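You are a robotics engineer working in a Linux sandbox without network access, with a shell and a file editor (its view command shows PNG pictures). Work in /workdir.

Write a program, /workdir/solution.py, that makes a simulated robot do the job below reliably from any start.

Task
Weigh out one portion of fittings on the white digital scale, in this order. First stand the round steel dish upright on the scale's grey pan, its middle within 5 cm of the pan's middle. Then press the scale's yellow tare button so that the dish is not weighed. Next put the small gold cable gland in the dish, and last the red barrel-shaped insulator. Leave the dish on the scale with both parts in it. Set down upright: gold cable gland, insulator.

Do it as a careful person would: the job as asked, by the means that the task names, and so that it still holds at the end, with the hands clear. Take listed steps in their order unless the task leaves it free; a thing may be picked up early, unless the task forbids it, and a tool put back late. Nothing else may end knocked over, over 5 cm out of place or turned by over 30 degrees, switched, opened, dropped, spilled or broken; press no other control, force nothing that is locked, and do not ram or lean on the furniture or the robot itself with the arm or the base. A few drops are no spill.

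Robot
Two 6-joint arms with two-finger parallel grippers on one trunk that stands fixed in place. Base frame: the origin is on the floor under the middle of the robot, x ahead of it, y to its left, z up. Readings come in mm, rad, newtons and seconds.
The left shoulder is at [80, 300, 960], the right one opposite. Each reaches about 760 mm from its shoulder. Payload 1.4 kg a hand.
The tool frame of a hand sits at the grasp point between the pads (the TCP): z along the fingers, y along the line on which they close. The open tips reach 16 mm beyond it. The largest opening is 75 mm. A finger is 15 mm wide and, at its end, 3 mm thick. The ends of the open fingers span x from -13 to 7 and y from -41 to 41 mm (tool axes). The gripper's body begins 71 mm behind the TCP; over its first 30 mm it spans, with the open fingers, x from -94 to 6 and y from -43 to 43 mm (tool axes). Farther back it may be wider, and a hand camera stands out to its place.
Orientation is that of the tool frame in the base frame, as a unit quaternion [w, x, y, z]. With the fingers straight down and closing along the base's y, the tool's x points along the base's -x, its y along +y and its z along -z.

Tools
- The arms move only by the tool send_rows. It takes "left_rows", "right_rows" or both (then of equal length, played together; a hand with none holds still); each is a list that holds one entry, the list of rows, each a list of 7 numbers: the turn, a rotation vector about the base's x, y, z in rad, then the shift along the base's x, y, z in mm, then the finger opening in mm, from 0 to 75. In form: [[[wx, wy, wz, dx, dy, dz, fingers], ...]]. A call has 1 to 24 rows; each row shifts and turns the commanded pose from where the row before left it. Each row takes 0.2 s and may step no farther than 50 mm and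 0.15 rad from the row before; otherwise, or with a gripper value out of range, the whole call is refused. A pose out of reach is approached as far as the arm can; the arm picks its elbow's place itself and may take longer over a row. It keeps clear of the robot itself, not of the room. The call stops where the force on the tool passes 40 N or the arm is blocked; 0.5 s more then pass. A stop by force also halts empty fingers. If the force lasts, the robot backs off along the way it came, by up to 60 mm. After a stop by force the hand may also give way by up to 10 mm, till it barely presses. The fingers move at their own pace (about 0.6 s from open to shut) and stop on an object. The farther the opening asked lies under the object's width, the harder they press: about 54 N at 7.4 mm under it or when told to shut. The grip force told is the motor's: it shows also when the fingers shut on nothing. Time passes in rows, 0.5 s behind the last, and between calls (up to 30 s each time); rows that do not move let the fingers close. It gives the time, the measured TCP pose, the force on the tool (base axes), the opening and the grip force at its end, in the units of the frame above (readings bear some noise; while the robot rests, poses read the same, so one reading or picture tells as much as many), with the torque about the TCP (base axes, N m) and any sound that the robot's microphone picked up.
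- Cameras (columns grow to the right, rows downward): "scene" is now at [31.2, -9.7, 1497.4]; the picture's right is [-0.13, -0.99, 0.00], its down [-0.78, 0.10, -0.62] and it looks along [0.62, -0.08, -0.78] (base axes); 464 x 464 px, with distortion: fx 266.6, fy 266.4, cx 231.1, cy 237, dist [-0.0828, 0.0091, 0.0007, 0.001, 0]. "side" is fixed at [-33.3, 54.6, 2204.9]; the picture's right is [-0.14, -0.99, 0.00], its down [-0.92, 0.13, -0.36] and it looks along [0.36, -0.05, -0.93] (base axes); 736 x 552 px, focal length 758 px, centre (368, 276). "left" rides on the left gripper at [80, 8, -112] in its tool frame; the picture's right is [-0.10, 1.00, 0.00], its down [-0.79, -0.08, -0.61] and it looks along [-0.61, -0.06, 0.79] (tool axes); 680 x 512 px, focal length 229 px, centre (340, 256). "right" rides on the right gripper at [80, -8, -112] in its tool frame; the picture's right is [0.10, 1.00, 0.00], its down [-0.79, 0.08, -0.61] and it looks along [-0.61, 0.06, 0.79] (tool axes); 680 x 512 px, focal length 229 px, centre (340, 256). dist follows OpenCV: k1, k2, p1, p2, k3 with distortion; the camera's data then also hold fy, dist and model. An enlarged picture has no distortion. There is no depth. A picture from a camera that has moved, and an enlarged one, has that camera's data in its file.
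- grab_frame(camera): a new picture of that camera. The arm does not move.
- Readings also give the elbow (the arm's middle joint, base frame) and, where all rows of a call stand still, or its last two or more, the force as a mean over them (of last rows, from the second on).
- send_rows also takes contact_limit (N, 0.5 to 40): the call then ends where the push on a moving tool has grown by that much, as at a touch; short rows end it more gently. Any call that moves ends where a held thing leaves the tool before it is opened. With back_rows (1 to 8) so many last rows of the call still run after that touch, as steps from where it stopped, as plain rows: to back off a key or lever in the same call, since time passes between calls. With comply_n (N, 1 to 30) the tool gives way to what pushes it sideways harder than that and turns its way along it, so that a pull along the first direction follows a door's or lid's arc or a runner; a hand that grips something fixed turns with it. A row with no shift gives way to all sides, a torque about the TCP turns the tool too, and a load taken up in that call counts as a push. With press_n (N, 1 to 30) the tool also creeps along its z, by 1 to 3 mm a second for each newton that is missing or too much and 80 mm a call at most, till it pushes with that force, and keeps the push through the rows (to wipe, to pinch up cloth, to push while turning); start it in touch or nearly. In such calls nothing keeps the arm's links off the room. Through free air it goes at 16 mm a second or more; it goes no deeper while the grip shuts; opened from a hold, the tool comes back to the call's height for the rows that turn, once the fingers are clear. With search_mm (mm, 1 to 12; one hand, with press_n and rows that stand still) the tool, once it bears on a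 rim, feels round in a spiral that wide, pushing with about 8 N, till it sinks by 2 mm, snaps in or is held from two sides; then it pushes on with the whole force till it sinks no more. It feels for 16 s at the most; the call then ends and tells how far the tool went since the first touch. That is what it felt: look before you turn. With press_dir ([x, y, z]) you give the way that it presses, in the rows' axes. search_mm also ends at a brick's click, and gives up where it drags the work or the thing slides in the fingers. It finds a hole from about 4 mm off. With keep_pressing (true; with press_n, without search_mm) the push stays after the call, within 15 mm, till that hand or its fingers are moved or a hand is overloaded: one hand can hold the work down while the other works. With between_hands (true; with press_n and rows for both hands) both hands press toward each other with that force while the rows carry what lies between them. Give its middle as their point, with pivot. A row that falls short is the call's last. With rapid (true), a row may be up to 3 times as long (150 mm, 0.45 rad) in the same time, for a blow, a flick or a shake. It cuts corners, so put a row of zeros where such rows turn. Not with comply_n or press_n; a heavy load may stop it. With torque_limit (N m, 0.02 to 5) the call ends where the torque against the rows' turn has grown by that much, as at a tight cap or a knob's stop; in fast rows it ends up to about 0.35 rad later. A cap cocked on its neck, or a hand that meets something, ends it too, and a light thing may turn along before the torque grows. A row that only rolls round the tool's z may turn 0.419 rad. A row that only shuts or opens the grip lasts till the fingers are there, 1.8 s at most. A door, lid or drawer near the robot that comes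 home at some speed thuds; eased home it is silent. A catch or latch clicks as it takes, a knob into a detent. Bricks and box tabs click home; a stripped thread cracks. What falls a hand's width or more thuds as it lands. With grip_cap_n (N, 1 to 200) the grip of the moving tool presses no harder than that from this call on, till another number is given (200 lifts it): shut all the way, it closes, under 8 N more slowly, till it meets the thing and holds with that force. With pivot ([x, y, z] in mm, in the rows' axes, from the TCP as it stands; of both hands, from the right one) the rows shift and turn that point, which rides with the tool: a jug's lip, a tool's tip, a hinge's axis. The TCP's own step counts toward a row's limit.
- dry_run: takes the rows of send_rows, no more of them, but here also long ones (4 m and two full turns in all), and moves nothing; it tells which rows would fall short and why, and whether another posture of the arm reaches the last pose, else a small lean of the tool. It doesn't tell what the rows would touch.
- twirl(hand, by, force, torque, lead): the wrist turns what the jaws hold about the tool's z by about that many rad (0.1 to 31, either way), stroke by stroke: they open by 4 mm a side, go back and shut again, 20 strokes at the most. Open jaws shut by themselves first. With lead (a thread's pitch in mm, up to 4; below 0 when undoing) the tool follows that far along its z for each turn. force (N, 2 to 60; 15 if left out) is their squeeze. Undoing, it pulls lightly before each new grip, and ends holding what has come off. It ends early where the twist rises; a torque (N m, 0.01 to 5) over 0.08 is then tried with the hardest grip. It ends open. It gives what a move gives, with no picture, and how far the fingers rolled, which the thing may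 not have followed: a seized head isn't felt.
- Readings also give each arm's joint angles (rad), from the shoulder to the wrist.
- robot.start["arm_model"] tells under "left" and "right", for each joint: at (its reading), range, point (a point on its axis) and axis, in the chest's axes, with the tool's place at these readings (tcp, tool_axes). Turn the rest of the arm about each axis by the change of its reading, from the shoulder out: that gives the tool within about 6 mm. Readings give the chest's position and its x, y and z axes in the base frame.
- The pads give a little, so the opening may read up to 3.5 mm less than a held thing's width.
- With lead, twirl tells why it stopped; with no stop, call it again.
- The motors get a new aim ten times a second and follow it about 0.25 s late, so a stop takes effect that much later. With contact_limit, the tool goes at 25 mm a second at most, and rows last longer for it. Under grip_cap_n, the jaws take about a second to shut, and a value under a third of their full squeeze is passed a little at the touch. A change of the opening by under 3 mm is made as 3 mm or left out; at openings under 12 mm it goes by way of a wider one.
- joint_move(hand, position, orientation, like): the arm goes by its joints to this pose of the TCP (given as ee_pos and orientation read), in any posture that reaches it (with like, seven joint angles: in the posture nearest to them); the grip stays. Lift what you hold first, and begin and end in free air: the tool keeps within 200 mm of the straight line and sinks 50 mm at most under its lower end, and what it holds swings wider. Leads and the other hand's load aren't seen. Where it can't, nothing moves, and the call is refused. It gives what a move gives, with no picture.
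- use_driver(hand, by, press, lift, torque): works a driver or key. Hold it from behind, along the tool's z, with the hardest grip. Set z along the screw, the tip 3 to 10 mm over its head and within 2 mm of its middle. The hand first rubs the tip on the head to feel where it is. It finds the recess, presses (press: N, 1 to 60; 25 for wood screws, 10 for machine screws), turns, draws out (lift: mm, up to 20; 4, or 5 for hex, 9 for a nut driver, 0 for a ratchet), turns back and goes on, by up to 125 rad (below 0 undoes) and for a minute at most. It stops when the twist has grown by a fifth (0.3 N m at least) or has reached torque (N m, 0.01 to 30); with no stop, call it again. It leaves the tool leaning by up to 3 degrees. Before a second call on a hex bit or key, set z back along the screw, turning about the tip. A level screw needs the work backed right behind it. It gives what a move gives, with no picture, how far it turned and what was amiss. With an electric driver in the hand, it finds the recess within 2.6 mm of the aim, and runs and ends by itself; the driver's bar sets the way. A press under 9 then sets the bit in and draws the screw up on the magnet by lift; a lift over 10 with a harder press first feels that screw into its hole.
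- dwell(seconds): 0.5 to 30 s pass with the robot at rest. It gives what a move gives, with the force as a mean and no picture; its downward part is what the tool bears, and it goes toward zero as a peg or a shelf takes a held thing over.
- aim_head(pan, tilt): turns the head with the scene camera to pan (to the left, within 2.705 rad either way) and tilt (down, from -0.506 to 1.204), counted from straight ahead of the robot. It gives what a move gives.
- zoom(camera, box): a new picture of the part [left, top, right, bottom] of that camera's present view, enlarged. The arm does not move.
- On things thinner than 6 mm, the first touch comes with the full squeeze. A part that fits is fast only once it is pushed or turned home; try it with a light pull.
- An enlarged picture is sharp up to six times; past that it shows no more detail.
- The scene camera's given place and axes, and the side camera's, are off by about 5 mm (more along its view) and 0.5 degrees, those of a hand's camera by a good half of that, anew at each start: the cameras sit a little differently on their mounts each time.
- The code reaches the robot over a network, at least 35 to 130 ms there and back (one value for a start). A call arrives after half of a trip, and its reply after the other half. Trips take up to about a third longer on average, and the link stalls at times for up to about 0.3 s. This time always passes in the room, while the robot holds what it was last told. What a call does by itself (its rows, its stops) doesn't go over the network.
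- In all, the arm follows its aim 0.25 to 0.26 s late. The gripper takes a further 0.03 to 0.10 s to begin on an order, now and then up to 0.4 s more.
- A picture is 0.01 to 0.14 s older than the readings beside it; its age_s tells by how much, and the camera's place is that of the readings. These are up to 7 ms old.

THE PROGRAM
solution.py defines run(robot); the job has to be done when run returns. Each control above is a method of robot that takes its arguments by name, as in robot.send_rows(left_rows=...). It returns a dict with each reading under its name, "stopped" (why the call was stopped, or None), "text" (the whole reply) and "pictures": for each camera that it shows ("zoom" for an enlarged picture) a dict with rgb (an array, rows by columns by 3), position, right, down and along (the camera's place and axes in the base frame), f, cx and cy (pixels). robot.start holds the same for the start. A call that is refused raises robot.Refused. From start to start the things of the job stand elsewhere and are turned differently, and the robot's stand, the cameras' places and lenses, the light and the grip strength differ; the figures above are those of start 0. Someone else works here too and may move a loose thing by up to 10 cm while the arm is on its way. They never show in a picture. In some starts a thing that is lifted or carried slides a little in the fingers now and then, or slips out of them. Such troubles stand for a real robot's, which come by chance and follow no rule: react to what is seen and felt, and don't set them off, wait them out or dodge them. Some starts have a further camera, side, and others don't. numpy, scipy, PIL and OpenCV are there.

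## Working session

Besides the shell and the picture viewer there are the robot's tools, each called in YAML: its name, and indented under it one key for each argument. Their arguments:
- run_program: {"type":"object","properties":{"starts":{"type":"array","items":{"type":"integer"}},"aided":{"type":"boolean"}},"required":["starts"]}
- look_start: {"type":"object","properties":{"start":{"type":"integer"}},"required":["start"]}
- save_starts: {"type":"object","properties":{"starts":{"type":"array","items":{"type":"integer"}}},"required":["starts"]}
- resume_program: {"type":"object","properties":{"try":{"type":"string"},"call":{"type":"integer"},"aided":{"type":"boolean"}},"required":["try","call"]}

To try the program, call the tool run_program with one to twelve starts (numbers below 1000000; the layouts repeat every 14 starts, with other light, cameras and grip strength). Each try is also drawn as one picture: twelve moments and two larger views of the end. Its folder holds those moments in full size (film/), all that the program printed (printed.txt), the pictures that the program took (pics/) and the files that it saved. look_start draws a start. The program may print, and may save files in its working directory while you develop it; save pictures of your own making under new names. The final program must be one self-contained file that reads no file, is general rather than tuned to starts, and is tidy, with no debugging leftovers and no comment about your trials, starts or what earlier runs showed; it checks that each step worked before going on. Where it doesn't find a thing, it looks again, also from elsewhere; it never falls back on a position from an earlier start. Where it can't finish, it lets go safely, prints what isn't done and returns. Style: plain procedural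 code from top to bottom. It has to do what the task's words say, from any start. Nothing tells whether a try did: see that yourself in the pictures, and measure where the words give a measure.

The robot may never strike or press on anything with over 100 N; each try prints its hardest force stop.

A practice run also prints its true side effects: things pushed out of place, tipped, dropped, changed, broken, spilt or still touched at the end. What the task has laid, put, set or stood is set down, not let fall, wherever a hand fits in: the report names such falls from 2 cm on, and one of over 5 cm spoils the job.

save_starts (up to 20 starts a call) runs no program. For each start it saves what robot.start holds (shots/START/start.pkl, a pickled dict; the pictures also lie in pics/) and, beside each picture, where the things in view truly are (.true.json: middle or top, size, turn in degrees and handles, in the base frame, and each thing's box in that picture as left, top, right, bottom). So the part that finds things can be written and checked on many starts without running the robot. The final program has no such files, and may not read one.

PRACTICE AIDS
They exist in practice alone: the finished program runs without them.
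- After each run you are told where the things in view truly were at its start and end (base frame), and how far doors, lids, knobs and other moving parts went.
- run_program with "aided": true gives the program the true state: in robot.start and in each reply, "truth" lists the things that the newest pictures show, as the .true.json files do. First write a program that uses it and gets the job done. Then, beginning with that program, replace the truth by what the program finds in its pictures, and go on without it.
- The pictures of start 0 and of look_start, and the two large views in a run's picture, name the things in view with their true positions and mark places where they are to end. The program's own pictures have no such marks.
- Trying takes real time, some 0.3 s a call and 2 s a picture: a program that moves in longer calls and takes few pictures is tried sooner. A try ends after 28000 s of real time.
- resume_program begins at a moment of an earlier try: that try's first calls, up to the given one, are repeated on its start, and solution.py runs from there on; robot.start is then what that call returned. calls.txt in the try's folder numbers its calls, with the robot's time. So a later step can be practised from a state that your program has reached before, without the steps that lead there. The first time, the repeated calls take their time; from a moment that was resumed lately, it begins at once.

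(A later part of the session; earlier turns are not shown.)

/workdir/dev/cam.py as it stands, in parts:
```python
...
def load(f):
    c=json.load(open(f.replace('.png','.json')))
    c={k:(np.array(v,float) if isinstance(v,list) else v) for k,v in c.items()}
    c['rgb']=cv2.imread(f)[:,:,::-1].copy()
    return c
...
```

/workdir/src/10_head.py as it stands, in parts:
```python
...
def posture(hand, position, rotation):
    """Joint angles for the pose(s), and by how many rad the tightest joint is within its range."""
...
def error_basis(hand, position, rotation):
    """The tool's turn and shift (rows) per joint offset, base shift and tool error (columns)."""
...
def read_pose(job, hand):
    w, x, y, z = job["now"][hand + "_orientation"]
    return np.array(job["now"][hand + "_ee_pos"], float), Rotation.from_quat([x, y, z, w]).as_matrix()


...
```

```bash
cd /workdir && cat src/40_camera.py dev/harness.py dev/build.sh dev/skip.txt
```

```text
# ---------------------------------------------------------------- cameras

def camera_of(reply):
    picture, = reply["pictures"].values()
    u, _, v = np.linalg.svd(np.array([picture["right"], picture["down"], picture["along"]], float))
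    return {"rgb": np.ascontiguousarray(picture["rgb"]), "position": np.array(picture["position"], float),
            "axes": u @ v, "f": np.array([picture["f"], picture.get("fy", picture["f"])]),
            "centre": np.array([picture["cx"], picture["cy"]]), "dist": picture.get("dist", np.zeros(5))}


def displaced(camera, error, about):
    rotation = turn(error[:3])
    return dict(camera, axes=camera["axes"] @ rotation.T,
                position=about + rotation @ (camera["position"] - about) + error[3:6])


def project(camera, points):
    seen = (np.asarray(points, float) - camera["position"]) @ camera["axes"].T
    depth = np.maximum(seen[..., 2], 1.0)
    x, y = seen[..., 0] / depth, seen[..., 1] / depth
    if np.any(camera["dist"]):
        k1, k2, p1, p2, k3 = camera["dist"]
        r2 = x * x + y * y
        gain = 1 + r2 * (k1 + r2 * (k2 + r2 * k3))
        x, y = (x * gain + 2 * p1 * x * y + p2 * (r2 + 2 * x * x),
                y * gain + 2 * p2 * x * y + p1 * (r2 + 2 * y * y))
    return np.stack([x, y], -1) * camera["f"] + camera["centre"]


def at_height(camera, pixels, z):
    """Where the rays through pixels of an undistorted picture reach this height."""
    flat = (np.asarray(pixels, float) - camera["centre"]) / camera["f"]
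    rays = np.concatenate([flat, np.ones_like(flat[..., :1])], -1) @ camera["axes"]
    return camera["position"] + rays * ((z - camera["position"][2]) / rays[..., 2])[..., None]


def in_view(camera, points):
    pixels = project(camera, points)
    return np.all((pixels > 1) & (pixels < np.array(camera["rgb"].shape[1::-1]) - 1), -1)


def sample(camera, points, image=None):
    """The picture (or a map made from it) at the places where these points are seen."""
    image = camera["rgb"].astype(np.float32) if image is None else image
    pixels = project(camera, points) - 0.5
    where = [pixels[..., 1], pixels[..., 0]]
    if image.ndim == 2:
        return ndimage.map_coordinates(image, where, order=1, mode="nearest")
    return np.stack([ndimage.map_coordinates(image[..., k], where, order=1, mode="nearest")
                     for k in range(image.shape[2])], -1)


def pixel_size(camera, point):
    return (point - camera["position"]) @ camera["axes"][2] / camera["f"][0]


def blobs(mask, least):
    """Masks of the connected patches of at least so many pixels, largest first."""
    labels, _ = ndimage.label(mask)
    sizes = np.bincount(labels.ravel())[1:]
    return [labels == k + 1 for k in np.argsort(-sizes)[:8] if sizes[k] >= least]


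def middle_of(mask):
    return np.array(ndimage.center_of_mass(mask))[::-1] + 0.5


def aim_head(job, point):
    eye = job["robot"].start["pictures"]["scene"]["position"]
    pan = np.arctan2(point[1], point[0])
    tilt = np.arctan2(eye[2] - point[2], np.hypot(point[0], point[1]))
    job["now"] = job["robot"].aim_head(pan=float(pan), tilt=float(np.clip(tilt, 0.6, 1.1)))
    job["head"] = camera_of(job["robot"].grab_frame(camera="scene"))
    job["head_error"] = np.zeros(6)


def head_view(job, point, radius):
    """An enlarged picture from the head of what lies within radius of the point."""
    head = job["head"]
    size = np.array(head["rgb"].shape[1::-1])
    half = np.clip(radius / pixel_size(head, point), size.min() / 12, size.min() / 2)
    middle = np.clip(project(head, point), half, size - half)
    box = [int(round(v)) for v in np.r_[middle - half, middle + half]]
    camera = camera_of(job["robot"].zoom(camera="scene", box=box))
    return displaced(camera, job["head_error"], camera["position"])


# ---------------------------------------------------------------- the scale's panel

def yellowness(rgb):
    red, green, blue = np.moveaxis(rgb.astype(np.float32), -1, 0)
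    return np.clip(((green - blue) / (red + 10) - 0.42) / 0.15, 0, 1) * (green > 0.62 * red)


def frame_points(across, upright):
    """Points on the display's black frame, each with the direction along it and across it."""
    marks = [((FRAME_X, y, z), (0, 1, 0), (0, 0, 1)) for z in FRAME_Z for y in np.linspace(10, 131, across)]
    marks += [((FRAME_X, y, z), (0, 0, 1), (0, 1, 0)) for y in FRAME_Y for z in np.linspace(36, 55, upright)]
    return np.array(marks, float)


def match_panel(camera, button, rotations, distances):
    """Try scales turned thus, with the button at these shares of its distance. Returns the best score and scale."""
    size = pixel_size(camera, button)
    grey = camera["rgb"].astype(np.float32).mean(2)
    closed = cv2.morphologyEx(grey, cv2.MORPH_CLOSE, np.ones((int(5 / size) * 2 + 3,) * 2, np.uint8))
    lines = cv2.GaussianBlur(np.clip((closed - grey) / (closed + 20) / 0.35, 0, 1), (0, 0), 1.0 / size)
    marks = frame_points(16, 6)[:, 0] - BUTTON_BLOB
    buttons = camera["position"] + distances[:, None] * (button - camera["position"])
    scores = sample(camera, buttons[:, None, None] + np.einsum("nij,kj->nki", rotations, marks), lines).mean(-1)
    i, k = np.unravel_index(scores.argmax(), scores.shape)
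    return scores[i, k], (buttons[i] - rotations[k] @ BUTTON_BLOB, rotations[k])


def measure_panel(camera, scale, reach):
    """Find the frame, the screws and the button near where they should be.

    Returns rows of (point on the scale, pixel, weighted direction in which the pixel counts)."""
    rows = []
    steps = np.arange(-reach - 4, reach + 4.01, 0.25)
    for point, along, across in frame_points(9, 3):
        strip = point + np.arange(-4, 5)[:, None, None] * along + steps[:, None] * across
        shade = ndimage.gaussian_filter1d(sample(camera, on_scale(scale, strip)).mean((0, 2)), 3)
        beside = np.minimum(shade[:-32], shade[32:])
        depth = (beside - shade[16:-16]) / (beside + 20)
        k = depth.argmax()
        if depth[k] > 0.15 and 0 < k < len(depth) - 1:
            weights = np.maximum(0.6 * beside[k] + 0.4 * shade[k + 16] - shade[k:k + 33], 0)
            found = point + np.average(steps[k:k + 33], weights=weights) * across
            pixel, further = project(camera, on_scale(scale, [found, found + along]))
            line = (further - pixel) / np.linalg.norm(further - pixel)
            rows.append(np.r_[point, pixel, -line[1], line[0]])
    y, z = np.meshgrid(*[np.arange(-2 * reach - 8, 2 * reach + 8.01, 0.5)] * 2)
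    patch = np.stack([0 * y, y, z], -1)
    spots = []
    for screw in SCREWS:
        shade = sample(camera, on_scale(scale, screw + patch))[..., 2]
        inner = cv2.GaussianBlur(shade, (0, 0), 2.5)
        ring = np.sort([np.roll(inner, (round(11 * np.sin(a)), round(11 * np.cos(a))), (0, 1))
                        for a in np.arange(12) * np.pi / 6], 0)[1]
        depth = np.pad(((ring - inner) / (ring + 20))[16:-16, 16:-16], 16)
        k = np.unravel_index(depth.argmax(), depth.shape)
        if depth[k] > 0.12:
            weights = np.clip((ring[k] - shade) / (ring[k] - inner[k]) - 0.35, 0, 0.35)
            spots.append((screw, weights * (np.hypot(y - y[k], z - z[k]) < 4.6), 1.0, 1.5))
    weights = yellowness(sample(camera, on_scale(scale, BUTTON_BLOB + 1.6 * patch)))
    if 200 < weights.sum() * 0.64 < 650:
        spots.append((BUTTON_BLOB, weights, 1.6, 0.5))
    for point, weights, stretch, trust in spots:
        found = point + stretch * np.tensordot(weights, patch, 2) / weights.sum()
        pixel = project(camera, on_scale(scale, found))
        rows += [np.r_[point, pixel, trust, 0], np.r_[point, pixel, 0, trust]]
    return np.array(rows).reshape(-1, 7)


def fit_panel(view, start, spread, matched=None):
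    """Adjust the numbers from which view makes (camera, scale) until the panel fits the picture.

    Returns the numbers and their information matrix, or None if the panel is not clearly seen."""
    camera, scale = view(start)
    size = pixel_size(camera, on_scale(scale, BUTTON))
    numbers = start
    if matched is not None:
        marks = np.r_[frame_points(2, 2)[:, 0], [BUTTON_BLOB]]
        pixels = project(camera, on_scale(matched, marks))

        def rough(x):
            camera, scale = view(x)
            return np.r_[(project(camera, on_scale(scale, marks)) - pixels).ravel() * size, (x - start) / spread]
        numbers = least_squares(rough, start, x_scale=spread).x
    for reach, loss in ((4, "soft_l1"), (3, "cauchy"), (2, "cauchy")):
        rows = measure_panel(*view(numbers), reach)
        if len(rows) < 20:
            return None

        def fine(x):
            camera, scale = view(x)
            off = ((project(camera, on_scale(scale, rows[:, :3])) - rows[:, 3:5]) * rows[:, 5:]).sum(1)
            return np.r_[off * size / 0.3, (x - start) / spread]
        fit = least_squares(fine, numbers, x_scale=spread, loss=loss, f_scale=2.0)
        numbers = fit.x
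    agree = abs(fit.fun[:len(rows)]) < 2.5
    if agree.sum() < max(20, 0.75 * len(rows)):
        return None
    slopes = fit.jac[:len(rows)][agree]
    return numbers, slopes.T @ slopes


def counter_tiles():
    return [np.array([540.0, y, COUNTER_Z]) for y in (0.0, -420.0, 420.0)]


def find_scale(job):
    """Find the scale from the head, and with it the error of the head camera's place."""
    rotations = yaw(np.radians(np.arange(-50, 51, 1.0)))
    for tile in counter_tiles():
        camera = head_view(job, tile, 260)
        for patch in blobs(yellowness(camera["rgb"]) > 0.5, 25):
            button = at_height(camera, middle_of(patch), COUNTER_Z + BUTTON[2])
            score, scale = match_panel(camera, button, rotations, np.array([0.98, 1.0, 1.02]))
            if score < 0.4:
                continue
            close = head_view(job, on_scale(scale, [0, 0, 45]), 175)
            heading = np.arctan2(scale[1][1, 0], scale[1][0, 0])
            foot = button - scale[1] @ BUTTON_BLOB

            def view(x):
                return displaced(close, x[:6], close["position"]), (foot + [x[6], x[7], 0], yaw(heading + x[8]))
            fit = fit_panel(view, np.zeros(9), np.array([0.006] * 3 + [5.0] * 3 + [50.0, 50.0, 0.2]), scale)
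            if fit is not None:
                job["head_error"] = fit[0][:6]
                camera, job["scale"] = view(fit[0])
                return camera
    return None


def display_ink(camera, scale):
    """The lettering on the display, as a picture of ink."""
    y, z = np.meshgrid(np.arange(133, 7, -1.0), np.arange(57, 33, -1.0))
    shade = sample(camera, on_scale(scale, np.stack([0 * y + FRAME_X, y, z], -1))).mean(-1)
    paper = cv2.morphologyEx(shade, cv2.MORPH_CLOSE, np.ones((9, 9), np.uint8))
    return cv2.GaussianBlur((paper - shade) / (paper + 20), (0, 0), 1.0)


def shows_zero(job):
    """Whether the display reads as it did with the pan empty."""
    ink = display_ink(head_view(job, on_scale(job["scale"], [0, 0, 45]), 175), job["scale"])
    return cv2.matchTemplate(ink, job["zero"][1:-1, 2:-2], cv2.TM_CCOEFF_NORMED).max() > 0.85


# ---------------------------------------------------------------- where the hands truly are

def mount_error(shots):
    """How far a hand camera sits from its stated place, in tool axes, going by the open fingertips."""
    camera, (position, rotation) = shots[0]
    grey = np.max([shot["rgb"].mean(2) for shot, _ in shots], 0).astype(np.float32)
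    tips = position + FINGERTIPS @ rotation.T
    pixels = []
    for u, v in project(camera, tips).round().astype(int):
        patch = cv2.resize(grey[v - 20:v + 26, u - 22:u + 22], None, fx=5, fy=5, interpolation=cv2.INTER_CUBIC)
        labels, _ = ndimage.label(patch < np.mean(np.percentile(patch, [4, 60])))
        rows, columns = np.nonzero(labels == np.bincount(labels[-1][labels[-1] > 0], minlength=1).argmax())
        pixels.append([u - 22 + (columns[rows < rows.min() + 10].mean() + 0.5) / 5, v - 20 + rows.min() / 5])

    def misfit(shift):
        moved = dict(camera, position=camera["position"] + rotation @ shift)
        return np.r_[(project(moved, tips) - pixels).ravel() / 0.5, shift / 6]
    fit = least_squares(misfit, np.zeros(3))
    return fit.x if abs(fit.fun).max() < 3.5 else None


def learn_from_panel(job, hand, camera, pose):
    """Add what the panel in this picture tells of the hand's error. Returns the camera at its true place."""
    camera = dict(camera, position=camera["position"] + pose[1] @ job["mount"][hand])
    expected = hand_error(job, hand, *pose)
    guess = displaced(camera, expected, pose[0])
    button = on_scale(job["scale"], BUTTON_BLOB)
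    known = len(job["views"][hand]) >= 2
    matched, best = None, 0.45
    if not known:
        aside, roll = grid(np.radians(np.arange(-9, 10, 3.0)), np.radians(np.arange(-10, 10.1, 0.5)))
        rotations = yaw(aside) @ turn(roll[:, None] * job["scale"][1][:, 0]) @ job["scale"][1]
        size = pixel_size(guess, button)
        for patch in blobs(yellowness(camera["rgb"]) > 0.5, 120 / size ** 2):
            off = (middle_of(patch) - project(guess, button)) * size
            if np.linalg.norm(off) < 50:
                score, scale = match_panel(guess, button + off @ guess["axes"][:2], rotations,
                                           np.arange(0.88, 1.13, 0.015))
                if score > best:
                    matched, best = scale, score
    if matched is not None or known and in_view(guess, button):
        spread = np.array([0.02] * 3 + [4.0] * 3) if known else np.array([0.07] * 3 + [10.0] * 3)
        fit = fit_panel(lambda x: (displaced(camera, x, pose[0]), job["scale"]), expected, spread, matched)
        if fit is not None and abs((fit[0] - expected) / spread).max() < 2.5:
            doubt = np.linalg.inv(fit[1] + np.diag(1e-3 / spread ** 2)) + np.diag(PLAY ** 2)
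            job["views"][hand].append((error_basis(hand, *pose), fit[0], np.linalg.inv(doubt)))
    return displaced(camera, hand_error(job, hand, *pose), pose[0])


def hand_shot(job, hand):
    job["now"] = job["robot"].dwell(seconds=0.5)
    return camera_of(job["robot"].grab_frame(camera=hand)), read_pose(job, hand)


def hand_view(job, hand):
    return learn_from_panel(job, hand, *hand_shot(job, hand))


def calibrate(job, hand):
    """Look at the panel from several poses until the hand's error and its camera's place are known."""
    if len(job["views"][hand]) >= 3:
        return
    panel = on_scale(job["scale"], [0, 0, 0])
    facing = np.arctan2(job["scale"][1][1, 0], job["scale"][1][0, 0])
    job["grip"][hand] = OPEN
    shots = []
    for back, aside, height, swing, tilt, roll in ((125, 0, 165, 0, 42, 0), (95, 45, 150, -12, 52, 22),
                                                   (85, -45, 135, 10, 50, -18), (75, 0, 125, 0, 52, 0),
                                                   (110, 30, 145, 15, 46, 10), (110, -30, 155, -15, 46, -10)):
        heading = facing + np.clip(azimuth(hand, panel) - facing, -0.45, 0.45) + np.radians(swing)
        position = panel - back * level(heading) + aside * level(heading + np.pi / 2) + height * UP
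        travel(job, hand, (position, leaning(heading, np.radians(tilt)) @ yaw(np.radians(roll))))
        shots.append(hand_shot(job, hand))
        mount = mount_error(shots) if len(shots) >= 3 else None
        if mount is not None:
            job["mount"][hand], job["views"][hand] = mount, []
            for shot in shots:
                learn_from_panel(job, hand, *shot)
            if len(job["views"][hand]) >= 3:
                return
    raise Trouble(f"the {hand} hand's camera does not make out the scale")




# ======== dev harness
import pickle as _pk, traceback as _tb, time as _time
np.set_printoptions(precision=1, suppress=True, linewidth=200)
TRUTH = {}; _LOG = []; _PICS = []; _JOB = [None]; _STACK = []; _N = [0]
def _log(*a): _LOG.append('  ' * len(_STACK) + ' '.join(str(x) for x in a))
class _Proxy:
    def __init__(s, robot): s._r = robot; s.start = robot.start; s.Refused = robot.Refused; _truth(robot.start)
    def __getattr__(s, name):
        f = getattr(s._r, name)
        def call(**k):
            r = f(**k); _N[0] += 1; _truth(r); job = _JOB[0]
            if name in ('send_rows', 'joint_move'):
                h = k.get('hand') or ('left' if 'left_rows' in k else 'right')
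                j = dict(job, now=r); p, R = true_pose(j, h); rp, rR = read_pose(j, h)
                _log('#%d t%.1f' % (_N[0], r['time_s']), h[0], len(k.get(h + '_rows', [[]])[0]), 'true', p, 'lag', rp - job['aim'][h][0], np.degrees(turn_between(job['aim'][h][1], rR)), 'F', r[h + '_wrist_force'], 'gap', r[h + '_finger_gap'], r[h + '_gripper_force'], r['stopped'] or '', {a: b for a, b in k.items() if 'rows' not in a} or '',
                     [f'{a}: {b}' for a, b in r.items() if not a.startswith(('left_', 'right_', 'chest', 'head', 'text', 'time', 'truth', 'pictures', 'stopped')) and 'joints allow' not in a] or '')
            if name in ('zoom', 'grab_frame'):
                _log('#%d pic' % _N[0], k)
                _PICS.append(dict(n=_N[0], stack=list(_STACK), args=k, reply={'pictures': {c: {a: b for a, b in p.items() if a != 'rgb'} for c, p in r['pictures'].items()}}, truth=dict(TRUTH),
                                  job=_pk.loads(_pk.dumps({a: b for a, b in job.items() if a not in ('robot', 'head', 'now')})), now={a: b for a, b in job['now'].items() if a not in ('pictures', 'truth')}))
            return r
        return call
def _truth(r):
    for t in r.get('truth') or []: TRUTH[t['name']] = t
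def _short(v):
    if isinstance(v, dict): return '{' + ', '.join(f'{a}: {_short(b)}' for a, b in v.items() if a not in ('rgb', 'axes', 'dist', 'centre')) + '}'
    if isinstance(v, (tuple, list)): return '(' + ', '.join(_short(b) for b in v) + ')'
    if isinstance(v, np.ndarray):
        if v.shape == (3, 3): return 'R(hd %.0f tilt %.0f)' % (np.degrees(np.arctan2(v[1, 2], v[0, 2])), np.degrees(np.arccos(np.clip(-v[2, 2], -1, 1))))
        return str(v) if v.size < 10 else f'<{v.shape}>'
    return '%.2f' % v if isinstance(v, float) else str(v)
def _wrap(name, quiet=False):
    f = globals()[name]
    def g(*a, **k):
        if a and isinstance(a[0], dict) and 'robot' in a[0]: _JOB[0] = a[0]
        if quiet: return f(*a, **k)
        _log('>', name, *[x for x in a if isinstance(x, str)]); _STACK.append(name + ''.join(':' + x for x in a if isinstance(x, str)))
        try: out = f(*a, **k)
        except Exception as e:
            _STACK.pop(); _log('! ', name, repr(e)); raise
        _STACK.pop()
        if name == 'learn_from_panel':
            V = a[0]['views'][a[1]]; e = hand_error(a[0], a[1], *a[3]); _log('< views', len(V), 'model', np.degrees(e[:3]), e[3:], *(('last', np.degrees(V[-1][1][:3]), V[-1][1][3:]) if V else ()))
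        elif name == 'find_scale': _log('< scale', a[0].get('scale', [0])[0], np.degrees(a[0]['head_error'][:3]), a[0]['head_error'][3:])
        elif out is not None: _log('<', name, _short(out))
        return out
    globals()[name] = g
_QUIET = ['read_pose']
_SKIP = set('''turn turn_between yaw level leaning grid on_scale arm_base azimuth posture error_basis hand_error read_pose true_pose as_read within_reach route play nudge rest_pose raised
finger_balls body_balls box_distance post_distance free_space clearance pose_cost without rim_grasp pan_spots dish_spots camera_of displaced project at_height in_view sample pixel_size blobs middle_of head_view
yellowness frame_points match_panel measure_panel fit_panel counter_tiles display_ink hand_shot hand_view run truth_of transit_height settle travel'''.split())
_SKIP |= set(open('/dev/null').read().split()) | set("""@SKIP@""".split())
for _n, _f in list(globals().items()):
    if type(_f).__name__ == 'function' and _f.__module__ == run.__module__ and not _n.startswith('_') and _n not in _SKIP: _wrap(_n)
for _n in ('park', 'aim_head'): _wrap(_n, True)
_run = run
def run(robot):
    t = _time.time()
    try: _run(_Proxy(robot))
    except Exception: _log(_tb.format_exc()); print(_tb.format_exc()[-600:])
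    _log('real %.0f s' % (_time.time() - t))
    open('log.txt', 'w').write('\n'.join(_LOG) + '\n'); _pk.dump(_PICS, open('pics.pkl', 'wb'))
cd /workdir; cat src/*.py > solution.py
[ "$1" = final ] || sed "s/@SKIP@/$(cat dev/skip.txt | tr '\n' ' ')/" dev/harness.py >> solution.py
python3 -c "import ast;ast.parse(open('solution.py').read())"
```

```bash
cd /workdir && cat runs/005_start1/log.txt | cut -c1-220; ls runs/005_start1 runs/005_start1/pics; cat dev/cam.py dev/mont.py
```

```text
> park left
  #1 t4.4 l 19 true [ 294.2  412.7 1069.7] lag [ 0.1 -0.4 -0.3] [-0.3  0.4  0. ] F [1.4, 0.2, 0.1] gap 74.9 0.1   
> park right
  #2 t8.7 r 19 true [ 293.8 -412.8 1070.6] lag [-0.3  0.3  0.6] [0.  0.4 0.4] F [1.2, -1.0, 1.4] gap 74.9 0.1   
> aim_head
  #4 pic {'camera': 'scene'}
> find_scale
  #5 pic {'camera': 'scene', 'box': [146, 153, 316, 323]}
  #6 pic {'camera': 'scene', 'box': [226, 174, 345, 293]}
< scale [ 531.9 -159.8  860. ] [ 0.1 -0.5 -0. ] [-0.1  0.   4. ]
> survey
  #7 pic {'camera': 'scene', 'box': [146, 153, 316, 323]}
  #8 pic {'camera': 'scene', 'box': [280, 153, 450, 323]}
  #9 pic {'camera': 'scene', 'box': [12, 153, 182, 323]}
  #10 pic {'camera': 'scene', 'box': [156, 202, 233, 280]}
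  #11 pic {'camera': 'scene', 'box': [255, 211, 332, 288]}
  #12 pic {'camera': 'scene', 'box': [232, 221, 309, 298]}
> stand_dish
  > plan_dish
  < plan_dish {cost: 2.83, hand: right, offset: [-63.6  26.3  37.3], rotation: R(hd 50 tilt 51), up_wall: [-0.3  0.1  0.9], foot: [ 659. -171.  957.], swing: -0.39}
  > calibrate right
    #13 t14.7 r 17 true [ 409.1 -197.3 1022.9] lag [-3.  -1.9 -2.1] [-0.1  0.4 -0.1] F [-2.3, -1.8, -1.7] gap 74.9 0.0   
    #15 pic {'camera': 'right'}
    #16 t18.5 r 11 true [ 435.  -123.5 1014.7] lag [ 1.3 -1.   4.7] [ 0.3 -0.4  0.4] F [1.1, -0.5, 1.6] gap 74.9 0.2   
    #18 pic {'camera': 'right'}
    #19 t24.1 r 20 true [ 474.9 -236.2  995.6] lag [-1.1  1.9  0.6] [ 0.1 -0.3 -0.1] F [-2.7, 1.0, 0.3] gap 74.9 0.0   
    #21 pic {'camera': 'right'}
    > mount_error
    < mount_error [-1.2 -0.3  0.4]
    > learn_from_panel right
    < views 1 model [ 2.2  2.7 -4.5] [ 3.2 -6.2 -4.3] last [ 2.3  2.9 -4.5] [ 3.5 -6.3 -4.1]
    > learn_from_panel right
    < views 2 model [ 2.9  2.1 -3.6] [ 6.6 -6.8 -4.4] last [ 2.9  2.2 -3.6] [ 6.7 -6.5 -4.3]
    > learn_from_panel right
    < views 3 model [ 2.9  3.7 -4. ] [ 2.1 -4.7 -6.4] last [ 3.   3.7 -4. ] [ 2.1 -3.9 -7. ]
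  #22 t30.8 r 24 true [ 461.   106.1 1049.7] lag [ 11.9 -27.8  92.3] [ 0.5  0.6 -2. ] F [2.4, 2.3, 2.2] gap 30.4 0.0   
  #23 t32.9 r 8 true [451.2 133.8 963.9] lag [2.1 0.4 6.6] [ 0.2 -0.  -0.1] F [2.8, 3.8, 2.4] gap 30.4 0.0   
  > look_closely right dish
    #25 pic {'camera': 'right'}
    > learn_from_panel right
    < views 3 model [ 0.8  4.2 -3.8] [ 5.4 -8.8 -7.9] last [ 3.   3.7 -4. ] [ 2.1 -3.9 -7. ]
  #26 t35.3 r 4 true [439.1 137.3 929.8] lag [1.9 0.3 9. ] [ 0.4 -0.5  0. ] F [1.3, 0.4, 2.8] gap 30.4 0.1   
  #28 pic {'camera': 'right'}
  > learn_from_panel right
  < views 3 model [ 0.7  4.1 -3.8] [ 5.4 -8.9 -7.9] last [ 3.   3.7 -4. ] [ 2.1 -3.9 -7. ]
  #29 t37.7 r 4 true [447.6 134.9 897.6] lag [0.4 1.8 9.4] [ 0.7 -0.6 -0. ] F [-1.0, 0.5, 3.3] gap 30.4 0.1   
  #30 t38.5 r 1 true [448.3 133.7 894.3] lag [-0.4  2.1  6.4] [ 0.6 -0.6 -0.3] F [-3.7, -2.2, 0.4] gap 30.4 0.1   
  #31 t39.2 r 1 true [448.  132.5 893.1] lag [-1.4  1.2  2.1] [ 0.1 -0.2  0. ] F [-3.4, -1.9, -0.2] gap 30.4 0.0   
  #32 t40.0 r 1 true [448.7 132.4 894.4] lag [-1.7  0.3 -0.8] [-0.3  0.1  0.3] F [-3.5, -3.2, -1.5] gap 30.4 0.0   
  #33 t40.7 r 1 true [449.1 132.6 895.1] lag [-1.7 -0.5 -3.1] [-0.7  0.3  0.1] F [-0.1, 0.0, -1.1] gap 30.4 0.1   
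  #34 t41.4 r 1 true [450.  133.8 896.7] lag [-0.8 -0.1 -3.7] [-0.8  0.3  0.2] F [0.9, 1.0, -0.9] gap 30.4 0.1   
  #36 pic {'camera': 'right'}
  > learn_from_panel right
  < views 3 model [ 0.8  4.2 -3.8] [ 5.2 -9.1 -7.9] last [ 3.   3.7 -4. ] [ 2.1 -3.9 -7. ]
  > set_grip right
    #37 t44.0 r 4 true [449.2 133.3 895.8] lag [-1.5 -0.6 -4.7] [-0.8  0.5  0.1] F [-2.7, -2.8, 0.8] gap 2.6 51.8   
  < set_grip 2.60
  #39 pic {'camera': 'right'}
  > learn_from_panel right
  < views 3 model [ 0.7  4.1 -3.8] [ 5.1 -9.1 -7.8] last [ 3.   3.7 -4. ] [ 2.1 -3.9 -7. ]
  #40 t46.7 r 5 true [442.1 126.9 899.9] lag [ -6.6  -6.1 -27.9] [-2.7  3.1  0.3] F [-1.4, -1.8, -4.0] gap 2.6 52.4   
  #42 pic {'camera': 'right'}
  > learn_from_panel right
  < views 3 model [ 0.6  4.  -4.1] [ 4.9 -9.3 -7.4] last [ 3.   3.7 -4. ] [ 2.1 -3.9 -7. ]
  #43 pic {'camera': 'scene', 'box': [154, 193, 232, 271]}
  #44 t53.2 r 24 true [ 565.4  -34.1 1011.8] lag [-45.   89.3 -33.9] [-1.3  5.9  7. ] F [-0.3, 0.0, -4.3] gap 2.6 52.4   
  #45 t55.5 r 9 true [ 600.9 -121.8 1011.9] lag [ -8.8   0.8 -33.8] [-0.8  6.2 -0.1] F [4.7, 1.8, -1.3] gap 2.6 51.7   
!  stand_dish Trouble('the right hand is held up')
Traceback (most recent call last):
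  File "solution.py", line 939, in run
    try: _run(_Proxy(robot))
         ~~~~^^^^^^^^^^^^^^^
  File "solution.py", line 875, in run
    stand_dish(job)
    ~~~~~~~~~~^^^^^
  File "solution.py", line 918, in g
    try: out = f(*a, **k)
               ~^^^^^^^^^
  File "solution.py", line 799, in stand_dish
    settle(job, hand, put + 12 * UP, put_rotation, 2.5)
    ~~~~~~^^^^^^^^^^^^^^^^^^^^^^^^^^^^^^^^^^^^^^^^^^^^^
  File "solution.py", line 234, in settle
    raise Trouble(f"the {hand} hand is held up")
<run_path>.Trouble: the right hand is held up

real 84 s
runs/005_start1:
calls.txt
film
film.png
log.txt
pics
pics.pkl
printed.txt
solution.py

runs/005_start1/pics:
000_left.json
000_left.png
000_right.json
000_right.png
000_scene.json
000_scene.png
000_side.json
000_side.png
005_scene.json
005_scene.png
006_zoom.json
006_zoom.png
007_zoom.json
007_zoom.png
008_zoom.json
008_zoom.png
009_zoom.json
009_zoom.png
010_zoom.json
010_zoom.png
011_zoom.json
011_zoom.png
012_zoom.json
012_zoom.png
013_zoom.json
013_zoom.png
017_right.json
017_right.png
020_right.json
020_right.png
024_right.json
024_right.png
029_right.json
029_right.png
033_right.json
033_right.png
042_right.json
042_right.png
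045_right.json
045_right.png
049_right.json
049_right.png
050_zoom.json
050_zoom.png
import numpy as np, cv2, json
from scipy.spatial.transform import Rotation as Rot
np.set_printoptions(precision=2,suppress=True,linewidth=160)
def load(f):
    c=json.load(open(f.replace('.png','.json')))
    c={k:(np.array(v,float) if isinstance(v,list) else v) for k,v in c.items()}
    c['rgb']=cv2.imread(f)[:,:,::-1].copy()
    return c
def axes(c):
    M=np.array([c['right'],c['down'],c['along']],float); u,_,v=np.linalg.svd(M); return u@v
def proj(c,P):
    q=(np.asarray(P,float)-c['position'])@axes(c).T
    x,y=q[...,0]/q[...,2],q[...,1]/q[...,2]
    if 'dist' in c:
        k1,k2,p1,p2,k3=c['dist']; r2=x*x+y*y; g=1+k1*r2+k2*r2*r2+k3*r2**3
        x,y=x*g+2*p1*x*y+p2*(r2+2*x*x),y*g+p1*(r2+2*y*y)+2*p2*x*y
    return np.stack([c['f']*x+c['cx'],c.get('fy',c['f'])*y+c['cy']],-1)
def sample(c,P):
    uv=proj(c,P).astype(np.float32)
    return cv2.remap(c['rgb'],uv[...,0]-0.5,uv[...,1]-0.5,cv2.INTER_LINEAR)
import sys, cv2, numpy as np
out=sys.argv[1]; cols=int(sys.argv[2]); w=int(sys.argv[3]); fs=sys.argv[4:]
ims=[]
for f in fs:
    im=cv2.imread(f)
    if im is None: continue
    h=int(im.shape[0]*w/im.shape[1]); im=cv2.resize(im,(w,h),interpolation=cv2.INTER_AREA if w<im.shape[1] else cv2.INTER_CUBIC)
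    cv2.putText(im,f[-34:],(3,12),0,0.4,(0,255,255),1); ims.append(im)
H=max(i.shape[0] for i in ims)
ims=[np.pad(i,((0,H-i.shape[0]),(0,0),(0,0))) for i in ims]
while len(ims)%cols: ims.append(ims[0]*0)
cv2.imwrite(out,np.vstack([np.hstack(ims[i:i+cols]) for i in range(0,len(ims),cols)]))
```

```bash
cd /workdir && P=runs/005_start1/pics; python3 dev/mont.py dev/m1.png 3 660 $P/029_right.png $P/033_right.png $P/042_right.png $P/045_right.png $P/049_right.png $P/050_zoom.png; cat runs/005_start1/printed.txt | tail -30; ls runs/005_start1/film
```

```text
Traceback (most recent call last):
  File "solution.py", line 939, in run
    try: _run(_Proxy(robot))
         ~~~~^^^^^^^^^^^^^^^
  File "solution.py", line 875, in run
    stand_dish(job)
    ~~~~~~~~~~^^^^^
  File "solution.py", line 918, in g
    try: out = f(*a, **k)
               ~^^^^^^^^^
  File "solution.py", line 799, in stand_dish
    settle(job, hand, put + 12 * UP, put_rotation, 2.5)
    ~~~~~~^^^^^^^^^^^^^^^^^^^^^^^^^^^^^^^^^^^^^^^^^^^^^
  File "solution.py", line 234, in settle
    raise Trouble(f"the {hand} hand is held up")
<run_path>.Trouble: the right hand is held up

00_0s.png
01_9s.png
02_10s.png
03_16s.png
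04_24s.png
05_31s.png
06_31s.png
07_36s.png
08_41s.png
09_47s.png
10_53s.png
11_56s.png
```

View /workdir/dev/m1.png

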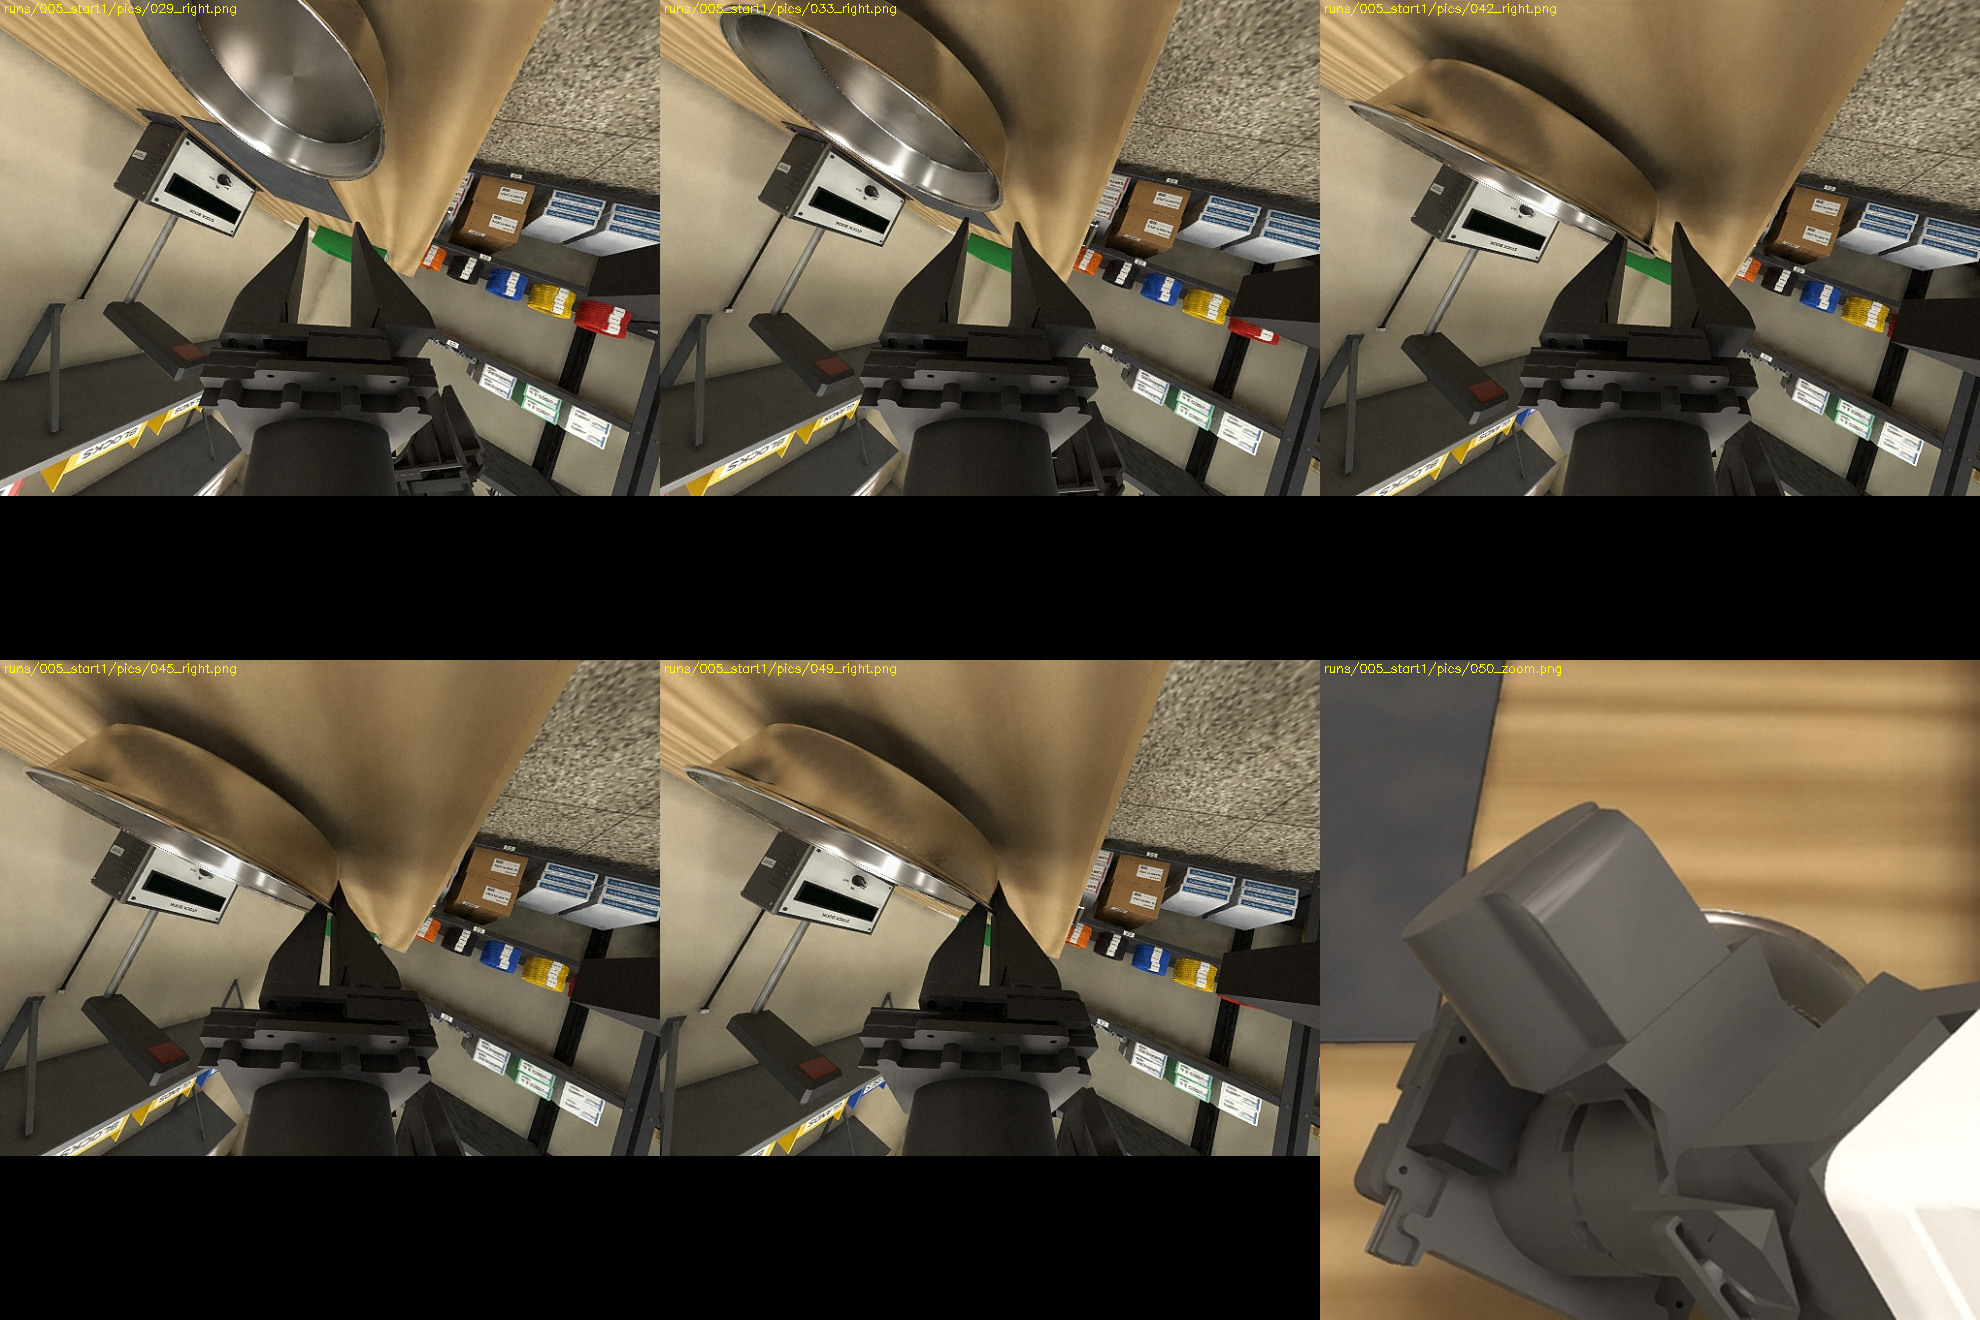

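View /workdir/runs/005_start1/film.png

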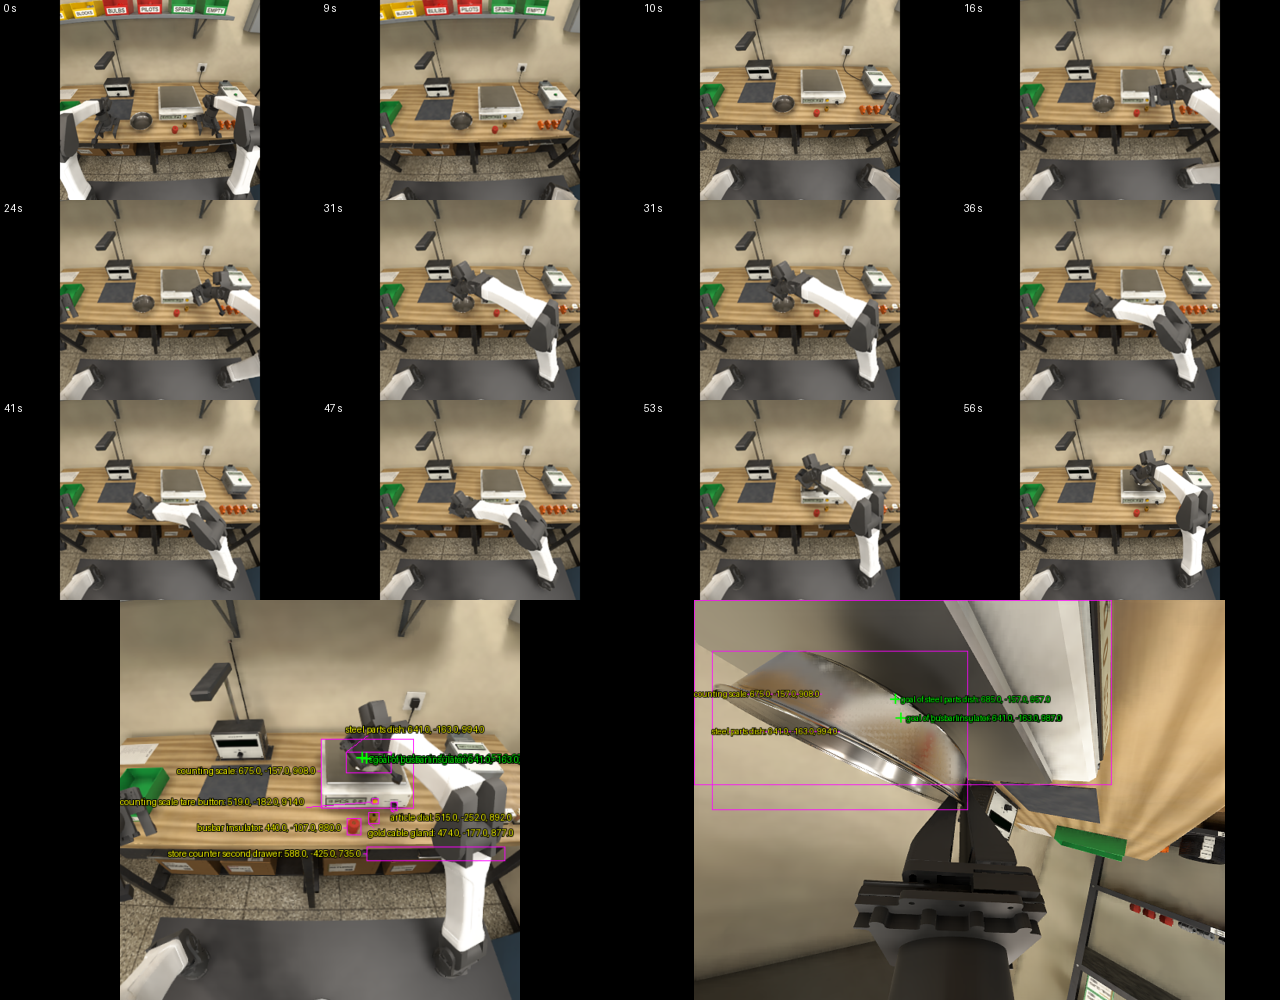

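```bash
cd /workdir && export OMP_NUM_THREADS=1 OPENBLAS_NUM_THREADS=1 && cat > dev/stiff.py <<'EOF'
import pickle,sys,glob
exec(''.join(open(f).read() for f in sorted(glob.glob('/workdir/src/*.py'))))
np.set_printoptions(precision=3,suppress=True,linewidth=200)
P=pickle.load(open(sys.argv[1]+'/pics.pkl','rb'))
for p in P:
    h=p['args']['camera']
    if h=='scene': continue
    job=dict(p['job'],now=p['now'])
    r=read_pose(job,h); a=job['aim'][h]
    dq=posture(h,*r)[0]-posture(h,*a)[0]
    J=error_basis(h,*r)[:,:6]; 
    tau=J[:3].T@np.array(p['now'][h+'_wrist_torque'])+J[3:].T@np.array(p['now'][h+'_wrist_force'])/1000
    print(p['n'],'dq',dq,'tau',tau,'F',p['now'][h+'_wrist_force'],p['now'][h+'_wrist_torque'])
EOF
python3 dev/stiff.py runs/005_start1; python3 - <<'EOF'
import json
t=json.load(open('/workdir/shots/1/pics/000_scene.true.json')) if False else None
import glob
f=glob.glob('/workdir/shots/1/**/*scene*.true.json',recursive=True)[0]
d=json.load(open(f))
for x in (d if isinstance(d,list) else d.get('things',d)): print(x)
EOF
```

```text
15 dq [-0.003 -0.007  0.01   0.004 -0.003 -0.004] tau [-0.251  0.243  1.084  0.788  0.104 -0.051] F [-2.7, -1.6, -1.3] [0.01, -0.01, 0.03]
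18 dq [-0.008 -0.006 -0.007  0.001 -0.012 -0.009] tau [-0.42  -0.528 -0.402 -0.042  0.194 -0.082] F [0.0, -1.2, 1.5] [-0.05, 0.08, 0.03]
21 dq [ 0.006 -0.007  0.009 -0.008  0.004  0.005] tau [ 0.302  0.4    1.213  0.765 -0.117  0.115] F [-3.1, 0.3, -1.3] [0.0, -0.01, -0.02]
25 dq [-0.002  0.001 -0.026  0.022 -0.     0.002] tau [-0.213 -0.702 -0.97  -0.548  0.024 -0.031] F [1.7, 1.4, 1.4] [-0.02, 0.08, 0.0]
28 dq [-0.003 -0.01  -0.014  0.013 -0.002 -0.003] tau [-0.18  -1.134 -0.968 -0.413  0.076 -0.09 ] F [0.7, 0.3, 2.1] [-0.06, 0.02, 0.02]
36 dq [ 0.002  0.009 -0.008  0.012  0.002 -0.005] tau [ 0.334  0.246 -0.262 -0.227 -0.139 -0.034] F [0.9, 1.8, -0.6] [-0.02, 0.0, 0.04]
39 dq [ 0.002  0.008 -0.005  0.013  0.001 -0.001] tau [-0.165  0.692  1.054  0.593  0.055  0.135] F [-1.5, -2.0, -1.0] [0.05, 0.04, -0.06]
42 dq [-0.002  0.032  0.016  0.021 -0.014  0.005] tau [-0.131  2.205  1.662  0.638 -0.059  0.16 ] F [-0.2, -0.5, -4.1] [0.14, 0.01, -0.03]
{'name': 'steel parts dish', 'centre': [507.0, 110.0, 881.0], 'size': [150.0, 146.0, 42.0], 'yaw': -62.0, 'tilt': 0, 'foot_top_z': [860.0, 902.0], 'box': [162, 260, 215, 304]}
{'name': 'counting scale pan', 'top': [685.0, -157.0, 957.0], 'size': [250.0, 230.0], 'yaw': -90.0}
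{'name': 'counting scale tare button', 'centre': [519.0, -182.0, 914.0], 'handles': [[514.0, -182.0, 914.0]], 'moves': 'slides', 'axis': [1.0, 0.0, 0.0], 'now': -0.0, 'shut_open': [0.0, 4.0], 'box': [287, 267, 294, 273]}
{'name': 'gold cable gland', 'centre': [474.0, -177.0, 877.0], 'size': [28.0, 24.0, 35.0], 'yaw': -157.0, 'tilt': 0, 'foot_top_z': [860.0, 895.0], 'box': [283, 283, 296, 297]}
{'name': 'parts dish', 'top': [507.0, 110.0, 874.0], 'size': [94.0, 94.0], 'yaw': -62.0}
{'name': 'busbar insulator', 'centre': [440.0, -107.0, 880.0], 'size': [42.0, 36.0, 40.0], 'yaw': -157.0, 'tilt': 0, 'foot_top_z': [860.0, 900.0], 'box': [259, 292, 275, 311]}
{'name': 'article dial', 'centre': [515.0, -252.0, 892.0], 'handles': [[508.0, -252.0, 892.0]], 'moves': 'turns', 'axis': [1.0, 0.0, 0.0], 'pivot': [525.0, -252.0, 892.0], 'now': 0.0, 'shut_open': [0.0, 120.0], 'box': [308, 271, 316, 281]}
{'name': 'terminal block', 'centre': [465.0, -420.0, 885.0], 'size': [16.0, 56.0, 50.0], 'yaw': -90.0, 'tilt': 0, 'foot_top_z': [860.0, 910.0], 'box': [366, 279, 381, 301]}
{'name': 'terminal block', 'centre': [465.0, -470.0, 885.0], 'size': [16.0, 56.0, 50.0], 'yaw': -90.0, 'tilt': 0, 'foot_top_z': [860.0, 910.0], 'box': [380, 278, 398, 301]}
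{'name': 'terminal block', 'centre': [465.0, -520.0, 885.0], 'size': [16.0, 56.0, 50.0], 'yaw': -90.0, 'tilt': 0, 'foot_top_z': [860.0, 910.0], 'box': [395, 278, 408, 300]}
{'name': 'store counter second drawer', 'centre': [588.0, -425.0, 735.0], 'handles': [[375.0, -425.0, 783.0]], 'moves': 'slides', 'axis': [-1.0, 0.0, 0.0], 'now': 0.0, 'shut_open': [0.0, 360.0], 'box': [284, 322, 409, 341]}
{'name': 'terminal block', 'centre': [465.0, -570.0, 885.0], 'size': [16.0, 56.0, 50.0], 'yaw': -90.0, 'tilt': 0, 'foot_top_z': [860.0, 910.0]}
{'name': 'counting scale', 'centre': [675.0, -157.0, 908.0], 'size': [300.0, 300.0, 97.0], 'yaw': -90.0, 'tilt': 0, 'foot_top_z': [860.0, 957.0], 'box': [227, 199, 334, 279]}
{'name': 'store counter first drawer', 'centre': [588.0, 525.0, 735.0], 'handles': [[375.0, 525.0, 783.0]], 'moves': 'slides', 'axis': [-1.0, 0.0, 0.0], 'now': 0.0, 'shut_open': [0.0, 360.0], 'box': [42, 328, 143, 348]}
{'name': 'booking dial', 'centre': [785.0, 330.0, 898.0], 'handles': [[778.0, 330.0, 898.0]], 'moves': 'turns', 'axis': [1.0, 0.0, 0.0], 'pivot': [795.0, 330.0, 898.0], 'now': -0.0, 'shut_open': [0.0, 120.0], 'box': [131, 216, 139, 224]}
{'name': 'ticket printer print button', 'centre': [675.0, -600.0, 966.0], 'handles': [[675.0, -600.0, 971.0]], 'moves': 'slides', 'axis': [0.0, 0.0, -1.0], 'now': -0.0, 'shut_open': [0.0, 4.0], 'box': [404, 216, 411, 221]}
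```

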